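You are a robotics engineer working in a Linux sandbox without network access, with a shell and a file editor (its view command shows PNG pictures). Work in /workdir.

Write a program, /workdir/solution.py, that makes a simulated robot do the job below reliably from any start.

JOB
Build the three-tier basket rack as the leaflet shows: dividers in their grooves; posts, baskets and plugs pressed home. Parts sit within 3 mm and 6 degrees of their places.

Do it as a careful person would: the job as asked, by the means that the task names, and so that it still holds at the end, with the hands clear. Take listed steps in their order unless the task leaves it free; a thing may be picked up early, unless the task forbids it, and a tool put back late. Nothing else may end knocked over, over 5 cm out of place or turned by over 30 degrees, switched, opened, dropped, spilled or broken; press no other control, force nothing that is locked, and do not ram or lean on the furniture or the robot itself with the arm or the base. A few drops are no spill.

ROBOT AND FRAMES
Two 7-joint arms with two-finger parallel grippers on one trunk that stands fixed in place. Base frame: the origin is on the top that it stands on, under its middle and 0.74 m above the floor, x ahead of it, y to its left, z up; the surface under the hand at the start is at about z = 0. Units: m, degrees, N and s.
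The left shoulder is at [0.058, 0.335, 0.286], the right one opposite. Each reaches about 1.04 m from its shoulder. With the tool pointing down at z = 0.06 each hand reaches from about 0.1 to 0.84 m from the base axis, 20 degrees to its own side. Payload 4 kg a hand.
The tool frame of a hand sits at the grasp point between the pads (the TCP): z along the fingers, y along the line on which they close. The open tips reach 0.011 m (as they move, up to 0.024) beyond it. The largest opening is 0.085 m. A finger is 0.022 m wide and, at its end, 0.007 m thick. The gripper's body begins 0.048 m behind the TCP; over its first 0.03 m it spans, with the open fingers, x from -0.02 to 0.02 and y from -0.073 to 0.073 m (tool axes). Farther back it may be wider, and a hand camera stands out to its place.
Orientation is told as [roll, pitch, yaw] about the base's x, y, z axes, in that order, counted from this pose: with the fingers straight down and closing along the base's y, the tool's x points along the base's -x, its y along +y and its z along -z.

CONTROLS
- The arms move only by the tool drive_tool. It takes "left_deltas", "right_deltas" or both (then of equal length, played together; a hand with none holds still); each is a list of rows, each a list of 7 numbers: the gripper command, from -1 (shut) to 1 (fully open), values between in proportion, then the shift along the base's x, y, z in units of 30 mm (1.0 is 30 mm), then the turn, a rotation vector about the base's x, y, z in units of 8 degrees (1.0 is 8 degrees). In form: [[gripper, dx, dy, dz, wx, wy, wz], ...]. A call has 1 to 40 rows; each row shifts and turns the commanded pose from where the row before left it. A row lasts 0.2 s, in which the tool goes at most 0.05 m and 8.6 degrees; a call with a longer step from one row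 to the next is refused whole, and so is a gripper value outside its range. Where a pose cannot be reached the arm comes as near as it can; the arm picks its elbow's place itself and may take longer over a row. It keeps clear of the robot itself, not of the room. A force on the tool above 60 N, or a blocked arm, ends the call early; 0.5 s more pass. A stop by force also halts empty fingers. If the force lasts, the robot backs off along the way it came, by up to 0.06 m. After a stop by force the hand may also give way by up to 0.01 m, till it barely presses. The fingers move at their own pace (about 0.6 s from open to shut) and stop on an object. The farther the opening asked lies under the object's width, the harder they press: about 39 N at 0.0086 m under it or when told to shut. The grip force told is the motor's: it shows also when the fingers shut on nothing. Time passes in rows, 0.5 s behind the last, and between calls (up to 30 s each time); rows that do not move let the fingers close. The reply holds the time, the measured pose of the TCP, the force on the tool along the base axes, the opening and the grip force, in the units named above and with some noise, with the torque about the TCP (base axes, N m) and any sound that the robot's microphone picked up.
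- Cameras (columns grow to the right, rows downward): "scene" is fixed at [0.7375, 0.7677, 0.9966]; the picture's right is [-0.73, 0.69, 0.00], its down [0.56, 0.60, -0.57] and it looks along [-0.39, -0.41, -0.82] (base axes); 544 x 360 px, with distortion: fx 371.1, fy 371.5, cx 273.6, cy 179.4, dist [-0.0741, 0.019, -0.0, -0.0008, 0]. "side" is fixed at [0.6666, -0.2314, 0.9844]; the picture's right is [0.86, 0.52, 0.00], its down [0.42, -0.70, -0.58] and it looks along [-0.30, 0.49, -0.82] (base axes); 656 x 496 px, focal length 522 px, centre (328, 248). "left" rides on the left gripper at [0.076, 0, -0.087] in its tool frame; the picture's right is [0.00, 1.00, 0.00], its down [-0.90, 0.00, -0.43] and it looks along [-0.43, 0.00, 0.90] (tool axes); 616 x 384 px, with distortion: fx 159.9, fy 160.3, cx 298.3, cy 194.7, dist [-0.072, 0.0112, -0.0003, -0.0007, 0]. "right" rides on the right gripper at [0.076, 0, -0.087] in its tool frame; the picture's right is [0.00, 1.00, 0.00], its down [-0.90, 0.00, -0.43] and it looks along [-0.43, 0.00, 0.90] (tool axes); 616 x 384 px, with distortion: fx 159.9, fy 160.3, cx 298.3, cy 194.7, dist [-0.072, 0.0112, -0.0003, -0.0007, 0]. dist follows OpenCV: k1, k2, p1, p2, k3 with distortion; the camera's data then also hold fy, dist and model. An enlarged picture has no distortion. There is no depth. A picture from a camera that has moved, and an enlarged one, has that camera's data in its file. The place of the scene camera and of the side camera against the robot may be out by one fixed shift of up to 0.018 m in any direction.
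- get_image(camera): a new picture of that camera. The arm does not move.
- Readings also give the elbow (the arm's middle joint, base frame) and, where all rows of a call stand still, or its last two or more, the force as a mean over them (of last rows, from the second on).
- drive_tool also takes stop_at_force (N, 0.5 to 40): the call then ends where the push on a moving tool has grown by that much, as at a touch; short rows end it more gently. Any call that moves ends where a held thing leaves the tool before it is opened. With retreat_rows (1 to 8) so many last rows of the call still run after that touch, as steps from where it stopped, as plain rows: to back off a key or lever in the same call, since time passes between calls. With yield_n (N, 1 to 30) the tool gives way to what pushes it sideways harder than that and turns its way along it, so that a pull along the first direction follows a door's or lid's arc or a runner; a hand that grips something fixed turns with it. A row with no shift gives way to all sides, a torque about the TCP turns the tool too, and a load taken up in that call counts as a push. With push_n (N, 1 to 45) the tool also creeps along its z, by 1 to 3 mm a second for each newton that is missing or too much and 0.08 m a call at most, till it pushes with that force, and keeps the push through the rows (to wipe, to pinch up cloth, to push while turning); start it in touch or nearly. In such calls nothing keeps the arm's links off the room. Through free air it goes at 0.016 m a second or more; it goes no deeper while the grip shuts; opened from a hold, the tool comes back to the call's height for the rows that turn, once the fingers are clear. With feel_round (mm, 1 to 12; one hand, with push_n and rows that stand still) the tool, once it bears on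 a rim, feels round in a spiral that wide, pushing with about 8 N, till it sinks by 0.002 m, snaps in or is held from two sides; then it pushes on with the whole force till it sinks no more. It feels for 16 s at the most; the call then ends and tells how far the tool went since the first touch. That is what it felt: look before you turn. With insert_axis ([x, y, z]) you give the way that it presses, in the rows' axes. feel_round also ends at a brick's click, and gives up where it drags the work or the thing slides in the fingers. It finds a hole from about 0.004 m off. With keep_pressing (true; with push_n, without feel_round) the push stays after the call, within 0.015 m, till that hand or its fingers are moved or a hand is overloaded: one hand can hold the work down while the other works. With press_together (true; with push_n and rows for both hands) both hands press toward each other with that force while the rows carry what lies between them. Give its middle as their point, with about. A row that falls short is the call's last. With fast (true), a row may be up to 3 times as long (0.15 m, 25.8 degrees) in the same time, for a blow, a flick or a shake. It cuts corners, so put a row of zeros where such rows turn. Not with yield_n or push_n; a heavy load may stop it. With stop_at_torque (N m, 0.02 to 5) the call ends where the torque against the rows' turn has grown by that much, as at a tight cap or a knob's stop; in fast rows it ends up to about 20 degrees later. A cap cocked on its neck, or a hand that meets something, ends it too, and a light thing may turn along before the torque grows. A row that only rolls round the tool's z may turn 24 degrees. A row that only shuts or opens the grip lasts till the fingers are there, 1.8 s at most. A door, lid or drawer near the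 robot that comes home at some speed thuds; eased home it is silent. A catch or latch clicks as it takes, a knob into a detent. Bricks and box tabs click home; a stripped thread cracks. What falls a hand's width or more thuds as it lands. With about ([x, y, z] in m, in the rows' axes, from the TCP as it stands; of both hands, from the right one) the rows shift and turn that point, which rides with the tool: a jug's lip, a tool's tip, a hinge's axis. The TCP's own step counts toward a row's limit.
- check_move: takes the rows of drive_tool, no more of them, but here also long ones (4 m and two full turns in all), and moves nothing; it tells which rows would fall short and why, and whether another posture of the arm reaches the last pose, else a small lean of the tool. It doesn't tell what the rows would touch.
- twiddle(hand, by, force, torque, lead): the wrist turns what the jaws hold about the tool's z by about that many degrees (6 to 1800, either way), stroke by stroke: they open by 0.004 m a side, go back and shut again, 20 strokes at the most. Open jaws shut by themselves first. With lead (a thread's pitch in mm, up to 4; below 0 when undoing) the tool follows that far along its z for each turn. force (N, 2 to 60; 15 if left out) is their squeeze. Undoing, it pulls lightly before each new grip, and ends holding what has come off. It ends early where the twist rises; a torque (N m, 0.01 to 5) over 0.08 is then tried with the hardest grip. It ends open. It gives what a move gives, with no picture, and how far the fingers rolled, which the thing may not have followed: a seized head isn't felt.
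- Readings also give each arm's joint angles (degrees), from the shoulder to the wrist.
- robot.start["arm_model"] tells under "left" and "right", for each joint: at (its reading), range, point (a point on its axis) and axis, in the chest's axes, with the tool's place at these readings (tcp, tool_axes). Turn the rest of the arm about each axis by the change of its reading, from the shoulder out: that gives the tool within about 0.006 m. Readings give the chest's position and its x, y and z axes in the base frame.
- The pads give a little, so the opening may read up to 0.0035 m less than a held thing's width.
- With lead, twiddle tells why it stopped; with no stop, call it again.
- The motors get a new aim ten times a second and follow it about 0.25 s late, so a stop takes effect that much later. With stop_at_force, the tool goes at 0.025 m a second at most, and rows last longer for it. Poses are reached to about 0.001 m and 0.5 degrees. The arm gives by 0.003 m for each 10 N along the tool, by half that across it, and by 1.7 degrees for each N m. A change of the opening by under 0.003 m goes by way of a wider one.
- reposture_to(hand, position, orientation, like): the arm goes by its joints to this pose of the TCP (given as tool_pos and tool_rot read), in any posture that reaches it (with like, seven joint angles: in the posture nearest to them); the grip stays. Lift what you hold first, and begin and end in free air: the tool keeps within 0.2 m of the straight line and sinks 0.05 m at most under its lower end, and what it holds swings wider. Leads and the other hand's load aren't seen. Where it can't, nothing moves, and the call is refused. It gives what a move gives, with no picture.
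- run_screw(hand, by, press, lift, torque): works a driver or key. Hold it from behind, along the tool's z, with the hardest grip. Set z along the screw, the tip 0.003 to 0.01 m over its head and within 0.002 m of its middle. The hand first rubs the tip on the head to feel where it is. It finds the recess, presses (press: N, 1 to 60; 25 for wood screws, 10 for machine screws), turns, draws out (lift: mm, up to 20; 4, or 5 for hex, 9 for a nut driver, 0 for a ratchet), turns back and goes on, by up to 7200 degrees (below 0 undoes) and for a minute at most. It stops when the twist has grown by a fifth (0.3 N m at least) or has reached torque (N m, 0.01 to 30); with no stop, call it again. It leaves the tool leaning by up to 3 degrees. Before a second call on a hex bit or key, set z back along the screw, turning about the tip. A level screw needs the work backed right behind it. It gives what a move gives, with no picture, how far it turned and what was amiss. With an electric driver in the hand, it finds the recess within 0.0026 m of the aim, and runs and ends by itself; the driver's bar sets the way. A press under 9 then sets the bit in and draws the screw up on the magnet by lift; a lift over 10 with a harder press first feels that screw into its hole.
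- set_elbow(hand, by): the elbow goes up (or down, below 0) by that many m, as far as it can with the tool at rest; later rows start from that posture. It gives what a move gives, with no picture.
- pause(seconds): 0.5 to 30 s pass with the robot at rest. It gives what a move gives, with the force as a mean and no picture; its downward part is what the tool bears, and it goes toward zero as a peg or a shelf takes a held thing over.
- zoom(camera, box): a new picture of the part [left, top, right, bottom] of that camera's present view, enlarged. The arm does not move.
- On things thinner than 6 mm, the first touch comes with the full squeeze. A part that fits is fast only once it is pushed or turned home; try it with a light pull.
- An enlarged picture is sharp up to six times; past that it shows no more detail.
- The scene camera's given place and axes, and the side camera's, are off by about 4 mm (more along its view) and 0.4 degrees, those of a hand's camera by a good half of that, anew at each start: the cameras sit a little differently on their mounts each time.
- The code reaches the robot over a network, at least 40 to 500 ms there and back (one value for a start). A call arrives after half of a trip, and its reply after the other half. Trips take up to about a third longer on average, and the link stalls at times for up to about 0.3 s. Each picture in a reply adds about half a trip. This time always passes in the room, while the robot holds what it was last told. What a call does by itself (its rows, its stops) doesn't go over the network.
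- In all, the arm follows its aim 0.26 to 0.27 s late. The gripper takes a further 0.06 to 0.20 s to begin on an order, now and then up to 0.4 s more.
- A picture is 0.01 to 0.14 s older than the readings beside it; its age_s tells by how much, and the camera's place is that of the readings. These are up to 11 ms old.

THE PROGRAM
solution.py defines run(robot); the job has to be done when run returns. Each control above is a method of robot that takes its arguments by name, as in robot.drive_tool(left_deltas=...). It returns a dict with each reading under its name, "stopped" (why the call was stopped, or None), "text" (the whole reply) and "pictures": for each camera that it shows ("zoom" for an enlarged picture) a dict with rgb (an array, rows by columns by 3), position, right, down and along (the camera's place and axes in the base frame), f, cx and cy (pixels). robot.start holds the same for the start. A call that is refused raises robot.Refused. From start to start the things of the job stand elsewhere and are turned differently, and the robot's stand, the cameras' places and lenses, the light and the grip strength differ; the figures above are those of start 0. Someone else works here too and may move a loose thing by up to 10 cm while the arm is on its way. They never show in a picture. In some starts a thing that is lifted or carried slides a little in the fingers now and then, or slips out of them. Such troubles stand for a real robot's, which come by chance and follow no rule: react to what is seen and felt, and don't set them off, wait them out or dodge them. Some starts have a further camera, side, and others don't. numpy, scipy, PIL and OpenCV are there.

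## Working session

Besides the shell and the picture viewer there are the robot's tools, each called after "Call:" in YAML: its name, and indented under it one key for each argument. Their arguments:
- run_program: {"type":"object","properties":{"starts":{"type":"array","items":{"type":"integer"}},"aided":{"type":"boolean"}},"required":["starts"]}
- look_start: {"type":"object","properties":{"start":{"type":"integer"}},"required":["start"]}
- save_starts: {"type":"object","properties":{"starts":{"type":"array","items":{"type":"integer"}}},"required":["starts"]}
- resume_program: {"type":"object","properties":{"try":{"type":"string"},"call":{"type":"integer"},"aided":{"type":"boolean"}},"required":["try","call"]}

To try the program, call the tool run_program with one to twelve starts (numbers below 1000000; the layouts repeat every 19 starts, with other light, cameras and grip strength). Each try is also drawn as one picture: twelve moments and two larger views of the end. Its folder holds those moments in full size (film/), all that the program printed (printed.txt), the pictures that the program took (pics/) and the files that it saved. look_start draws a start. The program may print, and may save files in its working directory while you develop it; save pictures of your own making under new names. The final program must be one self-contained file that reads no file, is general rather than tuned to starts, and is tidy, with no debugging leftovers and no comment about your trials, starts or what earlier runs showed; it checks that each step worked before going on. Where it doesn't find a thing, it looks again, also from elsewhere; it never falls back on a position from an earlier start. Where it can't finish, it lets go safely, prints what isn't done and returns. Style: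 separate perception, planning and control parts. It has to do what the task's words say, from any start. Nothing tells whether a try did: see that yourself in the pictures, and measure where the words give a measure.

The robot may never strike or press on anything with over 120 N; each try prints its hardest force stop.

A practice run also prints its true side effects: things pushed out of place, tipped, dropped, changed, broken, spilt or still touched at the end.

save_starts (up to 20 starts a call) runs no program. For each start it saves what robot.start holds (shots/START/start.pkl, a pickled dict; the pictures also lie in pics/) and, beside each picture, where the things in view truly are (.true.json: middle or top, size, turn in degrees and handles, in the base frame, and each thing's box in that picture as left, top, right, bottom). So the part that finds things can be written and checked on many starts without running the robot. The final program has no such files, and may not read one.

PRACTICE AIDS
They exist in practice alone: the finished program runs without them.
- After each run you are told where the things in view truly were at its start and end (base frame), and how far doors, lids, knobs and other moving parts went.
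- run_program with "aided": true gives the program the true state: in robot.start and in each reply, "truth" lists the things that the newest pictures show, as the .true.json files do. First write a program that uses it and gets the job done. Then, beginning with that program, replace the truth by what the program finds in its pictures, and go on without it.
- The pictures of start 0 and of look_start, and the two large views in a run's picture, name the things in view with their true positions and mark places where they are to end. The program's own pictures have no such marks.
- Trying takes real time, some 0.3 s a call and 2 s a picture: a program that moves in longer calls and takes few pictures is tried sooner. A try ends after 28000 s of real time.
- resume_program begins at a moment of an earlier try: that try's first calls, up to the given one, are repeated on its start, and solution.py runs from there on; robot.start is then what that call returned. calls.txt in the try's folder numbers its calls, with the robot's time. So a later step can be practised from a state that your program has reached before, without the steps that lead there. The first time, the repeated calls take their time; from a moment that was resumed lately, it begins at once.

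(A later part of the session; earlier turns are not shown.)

```bash
cd /workdir; cat src/60_job.py
```

```text
# ======================================================================================
# The job
# ======================================================================================

class Builder:
    """Takes the leaflet's steps."""

    # How far above its seat a part is clear of it, and how high it may seem when it is in: a divider may have slid in the fingers.
    CLEAR = {"post": 0.019, "plug": 0.0175, "basket": 0.017, "divider": HOVER["divider"]}
    SUNK = {"post": 0.005, "plug": 0.005, "basket": 0.008, "divider": 0.029}
    MOST_FAILURES = 12

    def __init__(self, robot):
        self.workshop = Workshop()
        self.station = Station(robot, self.workshop)
        self.scout = Scout(self.station, self.workshop)
        self.steps = leaflet()
        self.slots = [slot for step in self.steps for slot in step]
        self.loss = None

    @property
    def due_slots(self):
        """The open slots of the first step that is not done."""
        return next(filter(None, ([slot for slot in step if not slot.done] for step in self.steps)), [])

    @property
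    def loaded_arm(self):
        return next((arm for arm in self.station.arms.values() if arm.load), None)

    def seat_of(self, slot):
        return self.workshop.basket(slot.base).pose @ slot.pose

    def build(self):
        self.scout.survey()
        failures = Counter()
        while slots := self.due_slots:
            try:
                self.advance(slots)
            except Trouble as trouble:
                print(f"{slots[0].name}: {trouble}")
                failures[slots[0].name] += 1
                if failures[slots[0].name] > self.MOST_FAILURES:
                    raise Hopeless("a step keeps failing") from trouble
                if self.loaded_arm:
                    self.loaded_arm.load.doubts += 1
                elif isinstance(trouble, Lost):
                    self.workshop.parts.remove(trouble.part)
                    self.loss = trouble

    def advance(self, slots):
        """Does what is next for the open slots. A part with which the hand keeps failing is put down, and looked at anew."""
        if self.loss:
            self.find_again(slots)
        elif self.loaded_arm and self.loaded_arm.load.doubts > 2:
            raise Lost(self.put_down(self.loaded_arm), "was put down")
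        elif any(slot.part for slot in slots):
            self.secure(next(slot for slot in slots if slot.part))
        else:
            self.fill_one(slots)

    def find_again(self, slots):
        """Looks for the lost part, which may have dropped into a slot."""
        seats = [self.seat_of(slot) for slot in slots]
        part = self.scout.find(self.loss.part.kind, self.loss.part.colour, self.loss.place, seats)
        self.loss = None
        for slot, seat in zip(slots, seats):
            if part and has_entered(part.kind, part.pose, seat):
                slot.part = part

    def fill_one(self, slots):
        kind, colour, base = slots[0].kind, slots[0].colour, self.workshop.basket(slots[0].base)
        seats = [self.seat_of(slot) for slot in slots]
        if not self.loaded_arm:
            hand, grasp = self.choose_grasp(kind, colour, seats)
            if kind == "basket" and grasp.part.pose[2, 3] < base.pose[2, 3] + BASKET_HEIGHT:
                self.check_tier(slots[0], hand, grasp)
            self.fetch(hand, grasp, seats)
        if self.loaded_arm.load.hold.use != "fit":
            self.hand_over(self.loaded_arm, seats)
        self.insert(self.loaded_arm, *self.bring(self.loaded_arm, base, slots))

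    def check_tier(self, slot, hand, grasp):
        """Looks whether the tier under a basket's slot is whole, and aims the slot at the tops of its posts. The hand looks
        turned as it will hold the basket, so that its camera errs alike both times. If the basket had gone astray, it may
        have struck the dividers."""
        arm, base = self.station.arms[hand], self.workshop.basket(slot.base)
        posts, dividers = ([below for below in self.slots if (below.base, below.kind) == (slot.base, kind)] for kind in ("post", "divider"))
        load = Load(grasp.part, inverse(grasp.hold.pose), grasp.hold)
        plan = plan_seat(arm.planner, grasp.posture, load, [self.seat_of(slot)])
        poses = self.scout.measure_posts(base, [post.pose for post in posts], hand, plan and yaw_of(plan[1] @ grasp.hold.pose))
        poses += [self.scout.inspect("divider", "", self.seat_of(divider)) for divider in dividers if grasp.part.examined]
        for below, pose in zip(posts + dividers, poses):
            below.done = pose is not None and is_home(below.kind, pose, self.seat_of(below))
        if not all(below.done for below in posts + dividers):
            raise Trouble("a part under it is no longer home")
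        slot.pose = fit_on_points(pose_of(TIER * UP), SOCKETS, transform(inverse(base.pose), np.array(poses)[:4, :3, 3]))

    # --- Taking a part ---

    def plan_taking(self, part, seats, most=np.inf):
        """The hand and grasp that suit a part best, or None."""
        grasps = {}
        for hand, arm in self.station.arms.items():
            passing = PASSING if lean_of(part.pose) > 12 and can_seat(self.station.other(hand).planner, part, seats) else DETOUR
            grasps[hand] = plan_grasp(arm.planner.alone(), arm.posture, part, seats, passing=passing, most=most)
        return self.station.handiest(grasps, 0.6)

    def choose_grasp(self, kind, colour, seats):
        """The hand and grasp for one of the loose parts. If none can be taken, one is drawn into the open."""
        if not self.workshop.loose(kind, colour) and not self.scout.find(kind, colour, None, seats):
            raise Hopeless(f"a {colour or 'further'} {kind} is not to be seen")
        for part in self.workshop.in_turn(kind, colour):
            if plan := self.plan_taking(part, seats):
                return plan
            if part.examined and kind != "basket" and self.drag(part):
                raise Lost(part, "was drawn into the open")
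        raise Lost(part, "cannot be taken where it is thought to be")

    def touch(self, hand, stroke, beyond):
        """Brings a shut finger's tip down on a part; gives the arm, and whether it met the part before it was so far beyond."""
        arm = self.station.use(hand)
        arm.set_opening(0)
        arm.travel(shifted(stroke.pose, stroke.retreat), stroke.posture)
        return arm, arm.probe(-stroke.retreat - beyond * unit(stroke.retreat), 3)

    def drag(self, part):
        """Pushes a part along with a finger tip, or draws it along under the tip; tells whether a hand could get at it."""
        plan = self.station.handiest({hand: plan_drag(arm.planner.alone(), arm.posture, part) for hand, arm in self.station.arms.items()})
        if plan:
            (arm, on_top), stroke = self.touch(*plan, 0.004), plan[1]
            if on_top:
                arm.wipe(stroke.shift, 3)
            else:
                arm.probe(stroke.shift, 5)
            arm.glide(stroke.retreat)
            arm.planner.shunned.append(stroke.pose)
        return bool(plan)

    def approach(self, hand, grasp, aside=0.0):
        """Brings the open hand to where it starts for a grasp, or so far beside that; gives the arm."""
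        arm = self.station.use(hand)
        arm.set_opening(grasp.hold.opening)
        above = shifted(grasp.pose, grasp.retreat + aside * grasp.pose[:3, 1])
        arm.travel(above, arm.linkage.solve(above, near=grasp.posture)[0][0])
        return arm

    def fetch(self, hand, grasp, seats):
        """Takes and lifts a loose part, after a last look at it. Plugs may stand so close together that the grasp depends on that look."""
        part, kind = grasp.part, grasp.part.kind
        arm = self.approach(hand, grasp, 0.06 * (kind == "divider" and not part.examined))
        if not part.examined and not self.scout.confirm(hand, part):
            raise Lost(part, "is not where it was seen")
        plugs = [plug for plug in self.workshop.loose("plug") if plug is not part and gap_between(plug.pose, grasp.pose) < 0.07]
        if [plug for plug in plugs if self.scout.confirm(hand, plug)]:
            grasp = plan_grasp(arm.planner, arm.posture, part, seats) or grasp
            self.approach(hand, grasp)
        part.examined = False
        load = self.grip(arm, grasp)
        arm.load, start = load, arm.pose
        if arm.probe(grasp.retreat, 12):
            arm.probe((start - arm.pose)[:3, 3], 4)
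            self.let_go(arm, load.taken_from, False)
            raise Lost(part, "does not come free")

    def grip(self, arm, grasp):
        """Moves the open fingers round a part and shuts them on it; gives the load."""
        hold, way = grasp.hold, -unit(grasp.retreat)
        arm.move_to(shifted(grasp.pose, grasp.retreat))
        goal = shifted(grasp.pose, -0.008 * hold.feels * way)
        arm.probe((goal - arm.pose)[:3, 3], 6)
        blocked = (goal - arm.pose)[:3, 3] @ way > 0.003
        if not blocked:
            if gap_between(goal, arm.pose) > 0.0012:
                arm.move_to(goal)
            if hold.feels:
                arm.probe(0.012 * way, 2.5)
            arm.set_opening(0)
        if blocked or not -min(0.004, 0.6 * hold.width) < arm.opening - hold.width < 0.0027:
            width = arm.opening
            arm.planner.shunned.append(grasp.pose)
            arm.set_opening(hold.opening)
            arm.glide(grasp.retreat)
            raise Lost(grasp.part, "was missed: the fingers " + ("met something" if blocked else f"shut at {width * 1000:.0f} mm"))
        miss = (inverse(arm.pose) @ grasp.pose)[:3, 3] * (1, 0, 1)
        return Load(grasp.part, shifted(inverse(hold.pose), miss), hold, int(lean_of(grasp.part.pose) > 2), grasp.part.pose @ grasp.turn)

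    def hand_over(self, giver, seats):
        """Passes a part that was picked up from a fall to the other hand, which takes it by its top.
        Each try holds the part out in another way. A part that cannot be passed on is put down in the open."""
        taker, load = self.station.other(giver.hand), giver.load
        self.station.use(giver.hand)
        offer = (load.hold.use == "pass" and can_seat(taker.planner, load.part, seats)
                 and plan_offer(giver.planner, taker.planner, giver.posture, taker.posture, load, seats))
        if not offer:
            raise Lost(self.put_down(giver), "was moved into the open")
        giver.planner.shunned.append(offer[0])
        giver.travel(*offer)
        self.scout.measure_load(giver)
        grasp = plan_grasp(self.station.mind(taker.hand).planner, taker.posture, load.part, seats, True)
        if grasp is None:
            raise Trouble(f"the {taker.hand} hand cannot get at the {load.part.name}")
        taker.set_opening(grasp.hold.opening)
        taker.travel(shifted(grasp.pose, grasp.retreat), grasp.posture)
        taken = self.grip(taker, grasp)
        giver.load, taker.load = None, replace(taken, doubts=1)
        giver.set_opening(load.hold.opening)
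        giver.glide(-0.06 * giver.pose[:3, 2])

    # --- Putting it in ---

    def bring(self, arm, base, slots):
        """Carries the load above one of the slots; gives that slot and the part's pose in it."""
        kind = arm.load.part.kind
        for _ in range(3):
            plan = plan_seat(self.station.use(arm.hand).planner, arm.posture, arm.load, [self.seat_of(slot) for slot in slots])
            if plan is None:
                raise Lost(self.put_down(arm), f"cannot be brought to its place by the {arm.hand} hand")
            which, seat, posture = plan
            local, before = inverse(base.pose) @ seat, arm.load.pose
            arm.travel(shifted(seat @ inverse(before), HOVER[kind] * UP), posture)
            self.scout.measure_load(arm)
            if angle_between(before, arm.load.pose) < 5:
                break
        if kind != "basket":
            self.scout.measure_basket(base, self.station.cameras[arm.hand].view(transform(base.pose, HOLES), 2))
        return slots[which], base.pose @ local

    def touch_down(self, arm):
        return arm.probe(-(self.CLEAR[arm.load.part.kind] + 0.008) * UP, 4)

    def goes_in(self, arm, seat, snaps):
        """Lowers the load onto its place in the rack, and tells whether it is in. A basket is rubbed round on the posts
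        until it sinks; a post or plug is pressed."""
        kind = arm.load.part.kind
        if kind == "basket":
            arm.push_down(3)
            for radius in (0.0015, 0.0025, 0.0035):
                if arm.load_pose[2, 3] - seat[2, 3] > 0.005:
                    arm.rub(radius, 3)
            self.scout.measure_load(arm)
        elif not self.touch_down(arm):
            return False
        elif kind != "divider":
            arm.press_home(14)
        return self.station.link.snaps > snaps or misplacement(kind, arm.load_pose, seat)[1] < self.SUNK[kind]

    def feel_into(self, arm, seat, doubts, goes_in):
        """Tries the load at a seat and round it until it goes in; tells whether it did."""
        kind = arm.load.part.kind
        for offset in search_pattern(kind, seat, doubts):
            start = shifted(seat @ inverse(arm.load.pose), offset + self.CLEAR[kind] * UP)
            arm.move_to(start, 0.0007)
            if goes_in():
                return True
            arm.glide(((start - arm.pose)[2, 3] + 0.003) * UP, 0.005)
        arm.glide((HOVER[kind] - self.CLEAR[kind]) * UP)
        return False

    def insert(self, arm, slot, seat):
        """Sets the load into its place and lets go of it there. Only what has snapped home is done with."""
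        snaps = self.station.link.snaps
        if not self.feel_into(arm, seat, arm.load.doubts, lambda: self.goes_in(arm, seat, snaps)):
            raise Trouble(f"the {arm.load.part.name} did not go in")
        slot.part = self.let_go(arm, seat, True)
        slot.done = slot.kind in ("post", "plug") and self.station.link.snaps > snaps

    def let_go(self, arm, pose, fitted):
        part, hold, arm.load = arm.load.part, arm.load.hold, None
        part.pose, part.fitted = pose, fitted
        arm.set_opening(hold.opening)
        arm.glide(HOVER[part.kind] * UP)
        return part

    def secure(self, slot):
        """Makes sure by sight and by pressing on it that the part in a slot is home."""
        part, height = slot.part, np.inf
        kind, seat = part.kind, turned_like(part.kind, self.seat_of(slot), part.pose)
        for _ in range(4):
            pose = self.scout.inspect(kind, part.colour, seat)
            slot.part, part.fitted = None, False
            if pose is None:
                raise Lost(part, "is not in its place")
            part.pose, part.examined = pose, True
            if not has_entered(kind, pose, seat):
                break
            if (height < 0.0015 and lean_of(pose) < 1.5) or (is_home(kind, pose, seat) and (height < 0.004 or kind == "divider")):
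                part.pose, part.fitted, part.examined = shifted(seat, (pose - seat)[:3, 3] * (1, 1, 0)), True, False
                slot.part, slot.done = part, True
                return
            if kind == "post" and lean_of(pose) > 1.5:
                self.set_straight(part, seat)
            height = self.press(part, seat[2, 3] - pose[2, 3], self.workshop.basket(slot.base))
        raise Trouble(f"the {part.name} is not home")

    def set_straight(self, post, seat):
        """Grips a post that leans in its socket, and stands it upright."""
        plan = self.plan_taking(post, [seat])
        if plan is None:
            raise Trouble("no hand can get at a post that leans")
        arm, grasp = self.approach(*plan), plan[1]
        load = self.grip(arm, grasp)
        post.pose = level_pose((*seat[:2, 3], post.pose[2, 3]), yaw_of(post.pose @ grasp.turn))
        try:
            arm.move_to(post.pose @ inverse(load.pose))
        finally:
            arm.set_opening(grasp.hold.opening)
            arm.glide(grasp.retreat)

    def press(self, part, sink, base):
        """Presses a finger tip on the middle of a part that should sink by so much; gives how far it stayed above that."""
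        place = transform(part.pose, (0, 0, FLOOR_LEVEL if part.kind == "basket" else 0))
        plan = self.station.handiest({hand: plan_press(arm.planner.alone(), arm.posture, place, [part, base])
                                      for hand, arm in self.station.arms.items()})
        if plan is None:
            raise Trouble(f"no hand reaches the top of the {part.name}")
        (arm, touched), stroke = self.touch(*plan, 0.004 - sink), plan[1]
        if touched:
            arm.push_down(14)
        height = arm.pose[2, 3] - stroke.pose[2, 3] - sink
        arm.glide(stroke.retreat + 0.02 * UP)
        return height if touched else np.inf

    # --- Letting go without a result ---

    def suits(self, arm, pose):
        """Whether the load could be taken straight to a slot if it rested at the pose."""
        arm.load.part.pose = pose
        plan = self.plan_taking(arm.load.part, [self.seat_of(slot) for slot in self.due_slots], DETOUR)
        arm.load.part.pose = arm.load_pose
        return plan is not None

    def put_down(self, arm):
        """Sets the load into a holder or on the board, if it can be where it is easily taken again."""
        kind, planner = arm.load.part.kind, self.station.use(arm.hand).planner
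        rests = list(plan_rests(planner, arm.posture, arm.load))
        for pose, posture, in_holder in itertools.chain((rest for rest in rests if self.suits(arm, settled(kind, rest[0]))), rests):
            if planner.route(arm.posture, posture, arm.opening, arm.load):
                arm.travel(shifted(pose @ inverse(arm.load.pose), HOVER[kind] * UP), posture)
                if not in_holder:
                    arm.probe(-(HOVER[kind] + 0.008) * UP, 3)
                elif not self.feel_into(arm, pose, 2, lambda: self.touch_down(arm) and (arm.load_pose - pose)[2, 3] < self.SUNK[kind]):
                    continue
                return self.let_go(arm, pose, False)
        raise Trouble(f"there is no place to put the {arm.load.part.name} down")

    def lower(self, arm):
        """Lowers the load where it is, until something bears it."""
        for _ in range(4):
            if arm.probe(-0.12 * UP, 4):
                break
        self.let_go(arm, arm.load_pose, False)

    def finish(self):
        """Leaves both hands empty and clear of the work."""
        for release in (self.put_down, self.lower):
            if self.loaded_arm:
                with reporting():
                    release(self.loaded_arm)
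        for hand in HANDS:
            with reporting():
                self.station.park(hand)


@contextmanager
def reporting():
    try:
        yield
    except (Trouble, Hopeless) as trouble:
        print(f"Stopped: {trouble}.")


def run(robot):
    builder = Builder(robot)
    with reporting():
        builder.build()
    builder.finish()
    for slot in builder.slots:
        if not slot.done:
            print(f"Not done: the {slot.name}.")
    if not builder.due_slots:
        print("The rack is built.")
```

```bash
cd /workdir; cat src/50_scout.py
```

```text
# ======================================================================================
# Looking: where the cameras go, and what is made of their pictures
# ======================================================================================

def area_corners(area, height=BOARD):
    return lattice(area[::2], area[1::2], (height,))


def area_around(place, reach):
    return np.r_[place[:2] - reach, place[:2] + reach]


def area_of(points):
    return np.r_[points[:, :2].min(0), points[:, :2].max(0)]


class Scout:
    """Points the cameras, and keeps the workshop up to date with what they see."""

    AREA = (0.08, -0.29, 0.54, 0.79)
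    GROUND_TOPS = (BOARD + BASKET_HEIGHT, TABLE + BASKET_HEIGHT)

    def __init__(self, station, workshop):
        self.station, self.workshop = station, workshop

    def _look(self, points, distance, slant, bearing=None, least=2.0, first=None):
        """A picture of the points by the first hand's camera or the handier one, or else by the other; None where neither can."""
        leftness = np.mean(points, 0)[1] - 0.22 + 0.12 * (self.station.is_parked("right") - self.station.is_parked("left"))
        for hand in HANDS[::1 if (first == "left" if first else leftness > 0) else -1]:
            self.station.use(hand)
            view = self.station.look(hand, points, distance, slant, bearing, least=least)
            if view:
                return view
        return None

    def _sweep(self, bearing):
        """Pictures of the work area strip by strip, each with the area that it shows."""
        x0, y0, x1, y1 = self.AREA
        for low, high in itertools.pairwise(np.linspace(y0, y1, 5)):
            view = self._look(area_corners((x0, low, x1, high)), 0.42, 25, bearing)
            if view:
                yield view, (x0, max(y0, low - 0.14), x1, min(y1, high + 0.14))

    # --- The kit as it is laid out ---

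    def survey(self):
        """Finds the kit. Until it is known, the arms keep above its tallest part."""
        workshop = self.workshop
        workshop.ground.pose = pose_of((BOARD + POST_LENGTH) * UP)
        fits = {"post": [], "divider": [], "plug": []}
        for bearings in ((35, -35), (0,), (75, -75)):
            shots = [shot for bearing in bearings for shot in self._sweep(bearing)]
            for colour in ("blue", "pink", "yellow"):
                if not workshop.basket(colour):
                    self._note_basket(colour, [view for view, _ in shots])
            for kind in filter(workshop.missing, fits):
                stances = standing(kind, BOARD) + (standing(kind, TABLE) if kind == "plug" else [])
                fits[kind] += [fit for view, area in shots for fit in search(view, kind, stances, area, workshop.bulky)]
                self._note(kind, fits[kind])
            if not any(map(workshop.missing, ("basket", "post", "divider"))):
                break
        workshop.ground.pose = pose_of(BOARD * UP)
        if not workshop.basket("blue"):
            raise Hopeless("the blue basket is not to be seen")

    def _note_basket(self, colour, views):
        pose = find_basket(views, colour, (BLUE_TOP,) if colour == "blue" else self.GROUND_TOPS)
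        if pose is not None:
            self.workshop.add(Part("basket", self._calibrate(pose) if colour == "blue" else pose, colour, colour == "blue"))

    def _note(self, kind, fits):
        """Adds the parts that several pictures show at one place, as far as such parts are still missing."""
        for pose in agreed_on(kind, fits):
            if self.workshop.missing(kind) and self.workshop.is_free(middle_of(kind, pose)):
                self.workshop.add(Part(kind, pose))

    def _calibrate(self, pose):
        """Corrects the cameras' mounts by the blue basket, which stands at about the pose; gives its exact pose."""
        sightings = []
        for hand in HANDS:
            self.station.use(hand)
            for wrist, distance, slant in ((-100, 0.20, 10), (-30, 0.27, 45), (35, 0.32, 8), (100, 0.22, 30)):
                view = self.station.look(hand, transform(pose, BASKET_HULL), distance, slant, wrist=wrist)
                sightings.append(view and sight_basket(view, "blue", pose, FREE))
        sightings = [sighting for sighting in sightings if sighting and gap_between(sighting.pose, pose) < 0.012]
        if len(sightings) < 4:
            raise Hopeless("the blue basket is not seen well enough to set the cameras by it")
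        return calibrate(sightings, [self.station.cameras[hand].mount for hand in HANDS], BLUE_TOP)

    # --- A part that was moved or has fallen ---

    def _shots(self, kind, place):
        """Pictures from all sides of a place, if one is given, and then of the whole work area. Each comes with the area
        that it shows and with the basket that it looks into, if any. A lost basket may stand high on the rack."""
        def into(baskets, bearing):
            for basket in baskets:
                rim = transform(basket.pose, SOCKETS)
                yield self._look(rim, 0.27, 15, bearing, 1.6), area_of(rim), basket

        baskets, height = ([], BLUE_TOP + TIER) if kind == "basket" else (self.workshop.open_baskets, BOARD)
        for bearing in (40, -50, 130, -140) if place is not None else ():
            area = area_around(place, 0.16)
            yield self._look(area_corners(area, min(height, place[2])), 0.34, 20, bearing), area, None
            yield from into([basket for basket in baskets if np.hypot(*(basket.pose[:2, 3] - place[:2])) < 0.22], bearing)
        for bearing in (35, -35, 90, -90):
            yield from ((view, area, None) for view, area in self._sweep(bearing))
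            yield from into(baskets, bearing)

    def _candidates(self, kind, view, area, basket):
        """The poses at which a picture seems to show a part that is not yet known, the likeliest first."""
        if basket:
            floor = basket.pose[2, 3] + FLOOR_LEVEL
            stances = standing(kind, floor) + lying(kind, floor + 0.002) + propped(kind, floor)
            known = [part for part in self.workshop.bulky if part.kind not in ("basket", "leg")]
        else:
            stances, known = standing(kind, BOARD) + standing(kind, TABLE) + lying(kind, BOARD), self.workshop.bulky
        least = {"plug": 0.48, "post": 0.40, "divider": 0.34}[kind]
        return [fit.pose for fit in search(view, kind, stances, area, known)[:2] if fit.support > least]

    def _examine(self, kind, pose, view):
        """The exact pose of a part that a picture seems to show, from close pictures of it; None if it is not there."""
        facing = bearing_of(pose[:3, 0 if kind == "divider" else 2]) + 90
        looks = [self._look(corners_of(kind, pose, 0.025), 0.21, 28, facing + turn, 1.6) for turn in (0, 90, 180)]
        views = [view, *filter(None, looks)]
        fit = pin_down(views, kind, pose)
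        return settled(kind, fit.pose) if len(views) > 1 and fit.support > 0.4 and looks_right_in(views, kind, fit.pose) else None

    def _examine_basket(self, colour, views):
        """The exact pose of a basket that lies tilted, from pictures round it and one into it; or None."""
        guess = tilted_outline(views, colour)
        if guess is None or lean_of(guess) > 100:
            return None
        self.workshop.parts.append(Part("basket", guess))
        try:
            inside = self._look(transform(guess, BASKET_HULL), 0.28, min(lean_of(guess), 30), bearing_of(guess[:3, 2]), 1.6)
        finally:
            self.workshop.parts.pop()
        sightings = [sighting for view in filter(None, [*views, inside]) if (sighting := sight_basket(view, colour, guess, FREE, 30))]
        return surest([sighting for sighting in sightings if gap_between(sighting.pose, guess) < 0.007
                       or rim_agrees(sighting.view, colour, sighting.pose)], self.GROUND_TOPS)

    def _poses_seen(self, kind, colour, place, seats):
        """The exact poses at which a missing part is seen, as the search goes on: above its seats first."""
        for seat in seats:
            if kind != "basket" and place is not None and np.hypot(*(seat[:2, 3] - place[:2])) < 0.03:
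                yield self.inspect(kind, colour, seat)
        tried, views = [], []
        for view, area, basket in self._shots(kind, place):
            if view and kind == "basket":
                yield find_basket([view], colour, (*self.GROUND_TOPS, *(seat[2, 3] for seat in seats)))
                views.append(view)
                if len(views) % 4 == 0:
                    yield self._examine_basket(colour, views)
            elif view:
                for pose in self._candidates(kind, view, area, basket):
                    if sum(np.linalg.norm(middle_of(kind, pose) - other) < 0.025 for other in tried) < 2:
                        tried.append(middle_of(kind, pose))
                        yield self._examine(kind, pose, view)

    def find(self, kind, colour, place, seats):
        """Looks for a missing part, first round the place where it last was; gives it, or None."""
        for pose in self._poses_seen(kind, colour, place, seats):
            if pose is not None and self.workshop.is_free(middle_of(kind, pose)):
                self.workshop.parts.append(Part(kind, pose, colour, examined=True))
                return self.workshop.parts[-1]
        return None

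    # --- Measuring and checking ---

    def confirm(self, hand, part):
        """Whether the hand's camera sees a loose part stand about where it was; if so, its pose is brought up to date."""
        camera, kind = self.station.cameras[hand], part.kind
        if lean_of(part.pose) > 2:
            return False
        if kind == "basket":
            view = camera.view(corners_of(kind, part.pose, 0.012), 1.3)
            sighting = sight_basket(view, part.colour, part.pose, FREE, 40)
            if not (sighting and rim_agrees(view, part.colour, sighting.pose)):
                return False
            pose = at_rest(sighting.pose, self.GROUND_TOPS)
        else:
            view = camera.view(corners_of(kind, part.pose, 0.02))
            if kind == "divider":
                fits = [Matcher([view], kind, part.pose, doubt_for(kind, part.pose)).best()]
            else:
                fits = [fit for stances in (standing, upside_down) for fit in search(
                    view, kind, stances(kind, BOARD) + stances(kind, TABLE), area_around(part.pose[:3, 3], 0.015), tries=8)]
            fit = fits and likeliest([view], kind, fits)
            if not fit or fit.support < 0.42 or lean_of(fit.pose) > 35:
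                return False
            pose = fit.pose
        part.pose = turned_like(kind, pose, part.pose)
        return True

    def measure_basket(self, basket, view):
        """Brings the place of a basket of the rack up to date, if the picture shows its floor."""
        sighting = sight_basket(view, basket.colour, basket.pose)
        if sighting and gap_between(sighting.pose, basket.pose) < 0.008:
            basket.pose = sighting.pose

    def measure_posts(self, basket, places, hand, bearing):
        """The poses of the posts that should stand at these places on a basket; None for one that is not there."""
        corners = np.vstack([corners_of("post", basket.pose @ place, 0.008) for place in places])
        view = self._look(corners, 0.32, 0, bearing, 1.4, hand)
        if view:
            self.measure_basket(basket, view)
        poses = []
        for seat in basket.pose @ np.array(places):
            fit = view and Matcher([view], "post", seat, (0.001, 0.001, 0.0003, 0.012, 0.012, 0), seat @ pose_of(-POST_LENGTH * UP)).best()
            poses.append(fit.pose if fit and fit.support > 0.4 else self.inspect("post", "", seat))
        return poses

    def _side_view(self, arm, points):
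        """A picture of what an arm holds, taken by the other hand's camera from the side of a finger; or None."""
        other = self.station.other(arm.hand)
        side = arm.pose[:3, 1] * np.sign(arm.pose[:3, 1] @ (other.linkage.shoulder - arm.pose[:3, 3]))
        view = self.station.look(other.hand, points, 0.30, 55, bearing_of(side))
        self.station.mind(arm.hand)
        if view:
            arm.hide_in(view)
        return view

    def measure_load(self, arm):
        """Finds how a held part sits in the fingers. Where that is in doubt, the other hand's camera looks as well,
        which also shows a long slide, and which end of a post is which."""
        load, camera = arm.load, self.station.cameras[arm.hand]
        kind, guess = load.part.kind, arm.load_pose
        if kind == "basket":
            sighting = sight_basket(camera.view(transform(guess, HOLES)), load.part.colour, guess, FREE)
            if sighting:
                arm.correct_load(sighting.pose)
            return
        downhill = unit(arm.pose[:3, 1] * arm.pose[2, 1] - UP)
        corners = corners_of(kind, guess, 0.012)
        own = (kind == "post" or load.hold.use != "fit") and camera.view(corners)
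        side = load.doubts and self._side_view(arm, np.vstack([corners, corners + 0.015 * downhill]))
        if own or side:
            views, pads = list(filter(None, (own, side))), arm.pose @ pose_of(0.012 * UP)
            doubt = (0.003, 0.0005, 0.003, 0.004, 0.06, 0.004)
            fits = {slide: Matcher(views, kind, shifted(guess, slide * downhill), doubt, pads).best()
                    for slide in ((0, 0.010, 0.020) if side and kind != "plug" else (0,))}
            fit = fits[max(fits, key=lambda slide: fits[slide].merit - 4 * slide)]
            if side and kind == "post":
                rival = best_of(Matcher(views, kind, flip, doubt, pads).best() for flip in flips_of(kind, fit.pose))
                fit = likeliest(views, kind, [fit, replace(rival, merit=rival.merit - 0.13)])
            if fit.support > 0.4 and (load.doubts or max(misplacement(kind, fit.pose, guess)) > 0.0025):
                arm.correct_load(fit.pose)

    def inspect(self, kind, colour, seat):
        """The pose of a part that should be in its seat, as pictures show it; None if it is not about there."""
        if kind == "basket":
            for bearing in (None, 90, -90):
                view = self._look(transform(seat, SOCKETS), 0.22, 10, bearing, 1.6)
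                sighting = view and sight_basket(view, colour, seat, FREE, 40)
                if sighting:
                    return sighting.pose
            return None
        view = self._look(corners_of(kind, seat, 0.02), 0.22, 30, yaw_of(seat) + 90 if kind == "divider" else None)
        if view is None:
            return None
        fit = Matcher([view], kind, seat, (0.002, 0.002, 0.002, 0.04, 0.04, 0.03 * (kind == "divider"))).best()
        if kind != "plug" and fit.support > 0.3 and is_home(kind, fit.pose, seat) and looks_right_in([view], kind, fit.pose):
            return fit.pose
        return self._examine(kind, seat, view)
```

```bash
cd /workdir; cat src/40_control.py
```

```text
# ======================================================================================
# Control: the arms' moves, with what they felt and heard
# ======================================================================================

class Link:
    """Calls the robot, keeps its latest readings and counts the snaps that it heard."""

    def __init__(self, robot):
        self.robot, self.readings = robot, dict(robot.start)
        self.snaps, self.checks = 0, []

    def call(self, control, **arguments):
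        try:
            reply = getattr(self.robot, control)(**arguments)
        except self.robot.Refused as refusal:
            raise Refusal(f"{control} was refused: {refusal}") from refusal
        self.readings.update(reply)
        self.snaps += sum(line.count("snap") for line in reply["text"].splitlines() if "heard" in line)
        for check in self.checks:
            check()
        return reply


class Arm:
    """One arm with its gripper."""

    SHIFT_UNIT, TURN_UNIT = 0.030, 8.0
    OPENINGS, COMMANDS = (0, 0.013, 0.021, 0.030, 0.042, 0.064, 0.085), (-1, -0.7, -0.5, -0.3, 0, 0.5, 1)

    def __init__(self, link, hand, workshop):
        self.link, self.hand = link, hand
        self.linkage = Linkage(link.readings, hand)
        self.planner = Planner(self.linkage, workshop)
        self.command = 1.0
        self.load = None
        link.checks.append(self._check_load)

    def _reading(self, name):
        return np.array(self.link.readings[f"{self.hand}_{name}"], float)

    @property
    def pose(self):
        roll, pitch, yaw = self._reading("tool_rot")
        return tool_pose(self._reading("tool_pos"), yaw, pitch, roll)

    @property
    def posture(self):
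        return np.radians(self._reading("joint angles"))

    @property
    def opening(self):
        return float(self._reading("grip_width"))

    @property
    def load_pose(self):
        return self.pose @ self.load.pose

    def _check_load(self):
        """Keeps a held part's pose up to date, and opens the hand when the part is gone."""
        if self.load:
            part, hold, before = self.load.part, self.load.hold, self.load.part.pose[:3, 3]
            part.pose = self.load_pose
            if self.opening < 0.4 * hold.width:
                self.load = None
                self.set_opening(hold.opening)
                raise Lost(part, "slipped from the fingers", (before + 2 * part.pose[:3, 3]) / 3)

    def correct_load(self, pose):
        """Takes note of where the load truly is. If that is end for end, its hold serves another use."""
        load, change = self.load, inverse(self.load_pose) @ pose
        load.pose, load.part.pose = load.pose @ change, pose
        if change[2, 2] < 0:
            load.hold, load.taken_from = replace(load.hold, use="pass" if load.hold.use == "fit" else "move"), load.taken_from @ change
            raise Trouble(f"the {load.part.name} is held by its other end")

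    def hide_in(self, view):
        for screen in hand_screens(self.opening):
            view.hide(transform(self.pose, screen))

    def _drive(self, steps, **options):
        rows = [[self.command, *map(float, step[:3] / self.SHIFT_UNIT), *map(float, step[3:] / self.TURN_UNIT)]
                for step in np.asarray(steps, float)]
        return self.link.call("drive_tool", **{f"{self.hand}_deltas": rows}, **options)

    def set_opening(self, opening):
        command = float(np.interp(opening, self.OPENINGS, self.COMMANDS))
        if command != self.command:
            self.command = command
            self._drive(np.zeros((1, 6)))

    def _reposture(self, pose, posture):
        angles = Rotation.from_matrix(pose[:3, :3] @ FINGERS_DOWN).as_euler("xyz", degrees=True)
        reply = self.link.call("reposture_to", hand=self.hand, position=pose[:3, 3].tolist(),
                               orientation=angles.tolist(), like=np.degrees(posture).tolist())
        if reply["stopped"]:
            self.hold_still()
            raise Trouble(f"the {self.hand} arm was stopped: {reply['stopped']}")

    def _swing(self, pose, posture, halvings=4):
        """Goes by the joints to a pose; in shorter stages where the robot refuses to."""
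        try:
            self._reposture(pose, posture)
        except Refusal:
            if not halvings:
                raise
            halfway = (self.posture + posture) / 2
            self._swing(self.linkage.forward(halfway)[0][0], halfway, halvings - 1)
            self._swing(pose, posture, halvings - 1)

    def _posture_for(self, pose):
        (posture,), (slack,) = self.linkage.solve(pose, near=self.posture)
        if slack <= 0:
            raise Trouble(f"a pose is out of the {self.hand} arm's reach")
        return posture

    def move_to(self, pose, within=0.001):
        """Goes to a pose close by, and again if it ends farther off than wished."""
        for _ in range(3):
            try:
                self._reposture(pose, self._posture_for(pose))
            except Refusal:
                self.glide((pose - self.pose)[:3, 3])
            if np.linalg.norm((self.pose - pose)[:2, 3]) < within:
                break

    def travel(self, pose, posture=None):
        """Goes to the pose by a clear route."""
        here, posture = self.posture, self._posture_for(pose) if posture is None else posture
        route = self.planner.route(here, posture, self.opening, self.load)
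        if route is None:
            raise Trouble(f"the {self.hand} arm has no clear route")
        stops = []
        for station in route:
            pieces = 1 + int(np.degrees(np.abs(station - here)[:6].max()) / 55)
            stops += [here + (station - here) * (i + 1) / pieces for i in range(pieces)]
            here = station
        for stop in stops[:-1]:
            self._swing(self.linkage.forward(stop)[0][0], stop)
        self._swing(pose, posture)

    def glide(self, shift, step=0.010, **options):
        """Moves the tool in a straight line; tells whether it was stopped."""
        rows = int(np.clip(np.ceil(np.linalg.norm(shift) / step), 1, 40))
        return bool(self._drive(np.tile(np.r_[shift, 0, 0, 0] / rows, (rows, 1)), **options)["stopped"])

    def probe(self, shift, force):
        """Moves slowly in a straight line until the push has grown by the force; tells whether it did."""
        return self.glide(shift, 0.004, stop_at_force=force)

    def push_down(self, force, steps=np.zeros((6, 6)), **options):
        self._drive(steps, push_n=force, insert_axis=[0.0, 0.0, -1.0], **options)

    def press_home(self, force):
        """Pushes down until something snaps, or the tool sinks no more."""
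        snaps = self.link.snaps
        for _ in range(3):
            height = self.pose[2, 3]
            self.push_down(force)
            if self.link.snaps > snaps or self.pose[2, 3] > height - 0.0015:
                break

    def rub(self, radius, force):
        """Pushes down while the tool goes out to a level circle, once round it and back."""
        circle = [radius * turned("z", angle)[:, 0] for angle in range(0, 361, 36)]
        places = np.vstack([np.zeros(3), circle, np.zeros((2, 3))])
        self.push_down(force, np.pad(np.diff(places, axis=0), ((0, 0), (0, 3))))

    def wipe(self, shift, force):
        """Pushes down while the tool shifts, until something holds it back."""
        rows = int(np.ceil(np.linalg.norm(shift) / 0.004))
        self.push_down(force, np.vstack([np.zeros((3, 6)), np.tile(np.r_[shift, 0, 0, 0] / rows, (rows, 1))]), stop_at_force=3 * force)

    def hold_still(self):
        """Lets a moment pass, in which fingers that have lost their part shut."""
        self._drive(np.zeros((3, 6)))


class Camera:
    """A hand's camera. It takes enlarged pictures, which have no distortion."""

    def __init__(self, link, arm):
        self.link, self.arm = link, arm
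        picture = link.readings["pictures"][arm.hand]
        self.mount = np.zeros(6)
        self.whole = View(picture, self.mount)
        self.distortion = picture.get("dist", (0, 0))[:2]
        self.lens = inverse(arm.pose) @ self.whole.told

    def view(self, points, least=1.6):
        """A picture, enlarged at least so many times, of the part of the view that holds the points."""
        local = transform(inverse(nudged(self.arm.pose @ self.lens, self.mount)), points)
        rays = np.clip(local[:, :2] / np.maximum(local[:, 2:], 0.01), -1.4, 1.4)
        square = (rays ** 2).sum(1, keepdims=True)
        pixels = rays * (1 + self.distortion[0] * square + self.distortion[1] * square ** 2) * self.whole.focal + self.whole.centre
        size = self.whole.size * np.clip((np.ptp(pixels, axis=0) / self.whole.size).max(), 1 / 6, 1 / least)
        corner = np.clip((pixels.min(0) + pixels.max(0) - size) / 2, 0, self.whole.size - size)
        reply = self.link.call("zoom", camera=self.arm.hand, box=[int(side) for side in (*corner, *(corner + size))])
        view = View(reply["pictures"]["zoom"], self.mount)
        self.arm.hide_in(view)
        return view


class Station:
    """Both arms. One works at a time, while the other waits out of its way."""

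    PARKED = {"left": tool_pose((0.37, 0.68, 0.36), -140), "right": tool_pose((0.33, -0.33, 0.38), -140)}

    def __init__(self, robot, workshop):
        self.link = Link(robot)
        self.arms = {hand: Arm(self.link, hand, workshop) for hand in HANDS}
        self.cameras = {hand: Camera(self.link, self.arms[hand]) for hand in HANDS}
        self.parked = {hand: self.arms[hand].linkage.solve(self.PARKED[hand])[0][0] for hand in HANDS}
        for hand in HANDS:
            self.other(hand).planner.other_parked = self.arms[hand].planner.body(self.parked[hand], 0.085)

    def other(self, hand):
        return self.arms[HANDS[1 - HANDS.index(hand)]]

    def mind(self, hand):
        """Gives the arm, with its planner told where the other one is."""
        other = self.other(hand)
        self.arms[hand].planner.other_arm = other.planner.body(other.posture, other.opening)
        return self.arms[hand]

    def is_parked(self, hand):
        return bool(gap_between(self.arms[hand].pose, self.PARKED[hand]) < 0.02)

    def park(self, hand):
        if not self.is_parked(hand):
            self.mind(hand).travel(self.PARKED[hand], self.parked[hand])

    def use(self, hand):
        self.park(self.other(hand).hand)
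        return self.mind(hand)

    def handiest(self, plans, changing=1.5):
        """Of a grasp or stroke for each hand, the cheapest to which there is a route, with its hand; or None.
        Changing hands has a cost."""
        for hand in sorted(filter(plans.get, HANDS), key=lambda hand: plans[hand].cost + changing * self.is_parked(hand)):
            if self.arms[hand].planner.alone().route(self.arms[hand].posture, plans[hand].posture, plans[hand].opening):
                return hand, plans[hand]
        return None

    def look(self, hand, points, distance, slant=15, bearing=None, wrist=None, least=1.6):
        """Moves the hand's camera to face the points, and takes their picture; None where it can't."""
        arm, camera = self.mind(hand), self.cameras[hand]
        plan = plan_look(arm.planner, arm.posture, camera.lens, np.mean(points, 0), distance, slant, bearing,
                         arm.opening, arm.load, wrist)
        if plan is None or arm.planner.route(arm.posture, plan[1], arm.opening, arm.load) is None:
            return None
        try:
            arm.travel(*plan)
        except Refusal:
            return None
        return camera.view(points, least)
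```

```bash
cd /workdir; sed -n 300,320p src/30_planning.py; cat dev/f; cat dev/plan.py; cat tmp/t3.py; grep -n "@\|PRINT" runs/031_start97/log.txt | cut -c1-260 | sed -n 1,60p
```

```text
        if fingers:
            least = np.minimum(least, gaps(finger_balls(opening), held + list(touching)) + self.leeway)
        if load:
            balls = BALLS[load.part.kind].copy()
            balls[:, :3] = transform(load.pose, balls[:, :3])
            least = np.minimum(least, gaps(balls, held + list(touching)))
        return least

    def has_sight(self, poses, target):
        """For each tool pose, whether no part stands between the hand's camera and the target."""
        eyes = (poses @ np.r_[CAMERA_PLACE, 1])[:, None, :3]
        beside = [self.workshop.ground] + self.workshop.near(target, 0.012)
        rays = eyes + np.linspace(0, 0.92, 40)[:, None] * (target - eyes)
        return self._obstacles(beside).clearance(rays, np.full(40, 0.008), 0.01) > 0

    def _stations(self, q, sideways):
        """Postures above, beyond and beside the tool's place at q."""
        pose = self.linkage.forward(q)[0][0]
        outward = unit((pose[:3, 3] - self.linkage.shoulder) * (1, 1, 0))
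        shifts = [0 * outward, 0.08 * outward, 0.18 * outward, (0.12, 0, 0)] + [by * np.cross(UP, outward) for by in sideways]
        goals = [shifted(pose, rise * UP + shift) for rise in (0, 0.05, 0.11, 0.19, 0.29, 0.40) for shift in shifts
#!/bin/bash
# dev/f RUN FROM TO : compact log
awk -v a=$2 -v b=$3 '/^#[0-9]+/{n=substr($1,2)+0} n>=a && n<=b' /workdir/runs/*$1/log.txt | sed 's/STOP:stopped.*/STOP/; s/ T\[[^]]*\]//; s/  */ /g' | grep -v "zoom\|repos err\|d=\[0. 0. 0.\] ->" | cut -c1-170
"""offline planning helpers"""
exec(open('/workdir/dev/off.py').read())
class _R:
    class Refused(Exception): pass
    def __init__(s,n): s.start=pickle.load(open(f'/workdir/shots/{n}/start.pkl','rb'))
def world(path):
    """builder with the workshop as it was at a picture"""
    p=pickle.load(open(path+'.pkl','rb')); n=int(os.path.dirname(path).split('start')[-1])%19
    B=Builder(_R(n)); W=B.workshop
    for k,c,f,P in p['parts']:
        if c=='blue': W.add(Part(k,P,c,f))
        elif k not in ('ground','leg'): W.parts.append(Part(k,P,c,f))
    B.station.link.readings.update({k:v for k,v in p['readings'].items() if k!='truth'})
    for s in B.slots:
        b=W.basket(s.base)
        if b and b.fitted:
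            s.part=next((x for x in W.parts if x.fitted and x.kind==s.kind and gap_between(x.pose,B.seat_of(s))<0.01),None); s.done=s.part is not None
    return B
def stage(n_done,dx=0.0,pink=((0.2,-0.02),85)):
    """a made-up workshop with so many slots done"""
    B=Builder(_R(12 if dx else 0)); W=B.workshop
    W.add(Part('basket',level_pose((0.218+dx,0.3,BLUE_TOP),90),'blue',True)); W.add(Part('basket',level_pose((pink[0][0]+dx,pink[0][1],0.06),pink[1]),'pink')); W.add(Part('basket',level_pose((0.218+dx,0.605,0.06),90),'yellow'))
    for x in (.35,.415):
        for y in (-.105,-.059,-.013,.033): W.add(Part('post',level_pose((x+dx,y,0.1195))))
    for y in (.55,.595,.64,.685): W.add(Part('divider',level_pose((.385+dx,y,.061))))
    for p in [(0.35,-0.19,0.023),(0.488,-0.151,0.023),(0.485,0.18,0.023),(0.49,0.437,0.023)]: W.add(Part('plug',level_pose(np.add(p,(dx,0,0)))))
    for i,s in enumerate(B.slots[:n_done+1]):
        x=W.in_turn(s.kind,s.colour)[0]; W.vacant=[Part(x.kind,x.pose)]
        if i==n_done: W.parts.remove(x)
        else: x.pose,x.fitted,s.part,s.done=B.seat_of(s),True,x,True
    for h in HANDS:
        P=Station.PARKED[h]; B.station.link.readings.update({h+'_tool_pos':P[:3,3],h+'_tool_rot':[0,0,-140],h+'_joint angles':np.degrees(B.station.parked[h])})
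    return B
def seats(B): return [B.seat_of(s) for s in B.due_slots]
exec(open('/workdir/dev/why.py').read())
def lay(kind,x,y,yaw,s): return shifted(laid(kind,yaw,s),(x,y,0))
FL=BLUE_TOP+FLOOR_LEVEL
C={'a':(4,'post',lay('post',.219,.391,0,FL+.001)),'b':(4,'post',lay('post',.213,.362,8,FL)),'c':(4,'post',lay('post',.221,.352,0,FL)),'d':(15,'plug',lay('plug',.193,.185,30,BOARD)),
'e':(10,'post',lay('post',.219,.391,0,FL+TIER+.001)),'f':(10,'post',lay('post',.265,.355,90,FL+TIER+.001)),'g':(4,'post',lay('post',.218,.271,0,FL))}
def mk(n):
    d,k,P=C[n]; B=stage(d); part=Part(k,P,examined=True); B.workshop.parts.append(part); return B,part
if sys.argv[0].endswith('t3.py'):
  for n in sys.argv[1:] or C:
    B,part=mk(n); t=time.time(); p=B.plan_taking(part,seats(B))
    print(n,'grasp',p and (p[0],p[1].hold.use,round(p[1].cost,1),p[1].hold.opening,p[1].pose[:3,2].round(2)),f'{time.time()-t:.1f}s'); t=time.time()
    if p: continue
    print([( (s*1000).round()[:2].tolist(),round(c,1)) for s,c in ways_into_the_open(B.workshop,part)])
    p=B.station.handiest({h:plan_drag(a.planner.alone(),a.posture,part) for h,a in B.station.arms.items()})
    if p:
        g=p[1]; print(n,p[0],f'cost {g.cost:.1f} z={g.pose[:3,2].round(2)} y={g.pose[:3,1].round(2)} tip',transform(g.pose,0.024*UP),'shift',g.shift,'mid',middle_of(part.kind,part.pose),f'{time.time()-t:.1f}s')
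    else: print(n,None,f'{time.time()-t:.1f}s')
59:  @_calibrate [217.6 300.8  72.3] [-0.  -0.  89.6] [array([ 1.2 ,  1.5 , -3.9 ,  0.05,  0.01,  0.26]), array([-0.62,  0.05, -3.47, -0.11, -0.23,  0.53])] (1.2s)
60:  @search post 0.82@[415, -13, 67] 0.81@[415, 33, 67] 0.76@[349, -105, 67] 0.75@[414, -105, 67] 0.74@[349, -59, 67] 0.74@[350, 33, 67] 0.73@[415, -59, 67] 0.73@[350, -13, 67] (0.3s)
61:  @search post 0.64@[348, 34, 67] 0.63@[413, 33, 67] 0.41@[414, -10, 67] 0.33@[392, 20, 67] 0.32@[413, -57, 67] 0.30@[412, -102, 67] (0.3s)
62:  @search post 0.33@[394, 492, 67] 0.30@[439, 415, 67] (0.2s)
63:  @search post 0.47@[104, 747, 67] 0.42@[104, 771, 67] 0.31@[391, 556, 67] (0.3s)
64:  @search post 0.81@[349, -103, 67] 0.73@[350, 35, 67] 0.71@[349, -57, 67] 0.71@[414, -103, 67] 0.60@[350, -11, 67] 0.52@[416, 32, 67] 0.50@[414, -58, 67] 0.42@[415, -12, 67] 0.35@[411, 87, 67] (0.4s)
65:  @search post 0.81@[414, 34, 67] 0.77@[348, -58, 67] 0.76@[413, -58, 67] 0.75@[348, -12, 67] 0.74@[413, -12, 67] 0.73@[413, -104, 67] 0.71@[348, 35, 67] 0.69@[348, -104, 67] (0.4s)
66:  @search post  (0.4s)
67:  @search post 0.35@[116, 526, 67] 0.34@[101, 542, 67] 0.34@[392, 501, 67] (0.2s)
68:  @search divider 0.34@[244, -149, 36] (1.9s)
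69:  @search divider  (2.7s)
70:  @search divider 0.69@[385, 596, 36] 0.47@[386, 641, 36] 0.36@[409, 596, 36] (2.2s)
71:  @search divider 0.54@[382, 550, 36] 0.48@[383, 597, 37] (1.8s)
72:  @search divider  (2.2s)
73:  @search divider  (2.5s)
74:  @search divider 0.61@[386, 552, 36] 0.58@[386, 596, 36] 0.53@[387, 642, 36] 0.36@[361, 552, 36] 0.34@[411, 551, 36] (2.9s)
75:  @search divider 0.72@[385, 641, 37] 0.37@[385, 684, 37] 0.36@[408, 636, 37] (1.9s)
76:  @search plug 0.31@[407, 107, 12] (0.6s)
77:  @search plug 0.91@[438, 386, 24] 0.82@[323, 309, 23] 0.75@[251, 132, 24] 0.39@[397, 111, 24] 0.35@[421, 42, 12] (0.5s)
78:  @search plug 0.83@[374, 488, 11] 0.68@[436, 383, 11] 0.61@[317, 302, 11] 0.32@[85, 469, 12] (0.6s)
79:  @search plug 0.59@[434, 387, 23] 0.57@[374, 489, 23] 0.39@[100, 793, 23] 0.37@[97, 694, 23] 0.32@[89, 752, 12] 0.31@[424, 664, 12] 0.31@[99, 770, 23] 0.30@[88, 726, 12] (0.5s)
80:  @search plug  (0.5s)
81:  @search plug 0.82@[251, 132, 23] 0.77@[324, 309, 24] 0.72@[439, 387, 23] 0.41@[396, 267, 11] 0.32@[402, 108, 23] (0.6s)
82:  @search plug 0.94@[437, 387, 23] 0.89@[378, 488, 24] 0.84@[249, 131, 23] 0.83@[322, 308, 23] 0.32@[88, 378, 23] (0.6s)
83:  @search plug 0.75@[373, 486, 12] 0.34@[95, 469, 23] 0.32@[435, 694, 12] (0.5s)
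95:  @search divider  (2.1s)
96:  @search divider  (2.8s)
97:  @search divider  (2.9s)
98:  @search divider  (1.8s)
121:  @search divider  (1.9s)
122:  @search divider  (1.9s)
123:  @search divider  (2.1s)
124:  @search divider  (1.7s)
125:  @search divider  (1.9s)
126:  @search divider  (1.8s)
127:  @search divider  (1.8s)
128:  @search divider 0.54@[385, 685, 37] (1.6s)
129:  @survey 
148:  @choose_grasp ===== divider [0.3859 0.5517 0.061 ] left hold 1.00 use=fit open=0.022 cost 3.12 (0.5s)
152:  @best divider 0.66 [383.5 550.6  61.1] [ 0.   0.  -0.5] d=[-2.4 -1.1  0.1] [ 0.   0.  -0.1] foot=[-2.4 -1.1  0.1] (0.1s)
153:  @confirm True [383.5 550.6  61.1] [ 0.   0.  -0.5] (0.1s)
162:  @sight_basket blue 103 [217.1 300.1  72.3] [-0.1 -0.  89.5] d=[-0.7  0.5 -0. ] [-0.1 -0.  -0. ] (0.0s)
163:  @bring seat [216.8 260.1  76.3] [ -0.    0.1 179.5] (0.1s)
166:  @entered divider True at [ 0.   0.2 -0.3]
172:  @best divider 0.39 [217.5 261.   76.7] [  0.4  -0.  179.3] d=[-0.7 -0.9  0.4] [ 0.5 -0.1 -0.2] foot=[0.6 0.5 0.4] (0.1s)
173:  @inspect divider off [1.2 0.5] (0.2s)
174:  @choose_grasp ===== divider [0.3853 0.5958 0.061 ] left hold 1.00 use=fit open=0.022 cost 3.16 (0.5s)
178:  @best divider 0.62 [382.7 595.6  61.1] [ 0.   0.  -0.6] d=[-2.6 -0.2  0.1] [ 0.   0.  -0.1] foot=[-2.6 -0.2  0.1] (0.1s)
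179:  @confirm True [382.7 595.6  61.1] [ 0.   0.  -0.6] (0.2s)
187:  @sight_basket blue 81 [216.6 300.7  72.3] [-0.1 -0.  89.5] d=[ 0.7  0.5 -0. ] [-0.  0. -0.] (0.0s)
188:  @bring seat [216.9 340.7  76.3] [ -0.    0.1 179.5] (0.1s)
191:  @entered divider True at [ 0.6 -0.3 -0.4]
197:  @best divider 0.40 [218.3 341.6  76.4] [  0.4  -0.  179.1] d=[-1.4 -0.9  0.1] [ 0.5 -0.1 -0.4] foot=[1.3 0.5 0.1] (0.1s)
198:  @inspect divider off [1.8 0.2] (0.2s)
199:  @choose_grasp ===== post [0.3482 0.0345 0.1195] left hold 0.16 use=fit open=0.031 cost 1.28 (0.4s)
203:  @search post 0.86@[349, 34, 67] (0.1s)
204:  @search post  (0.0s)
205:  @confirm True [349.4  33.8 119.8] [0. 0. 0.] (0.1s)
213:  @best post 0.64 [281.4 190.  238.5] [  0.1  -0.3 104.7] d=[-0.2  0.2  0.4] [ 0.  -0.3 -0. ] foot=[-0.4  0.3  0.4] (0.1s)
215:  @sight_basket blue 28 [218.3 301.3  72.4] [-0.1 -0.  89.3] d=[ 0.5 -1.7  0. ] [ 0.   0.  -0.2] (0.0s)
```

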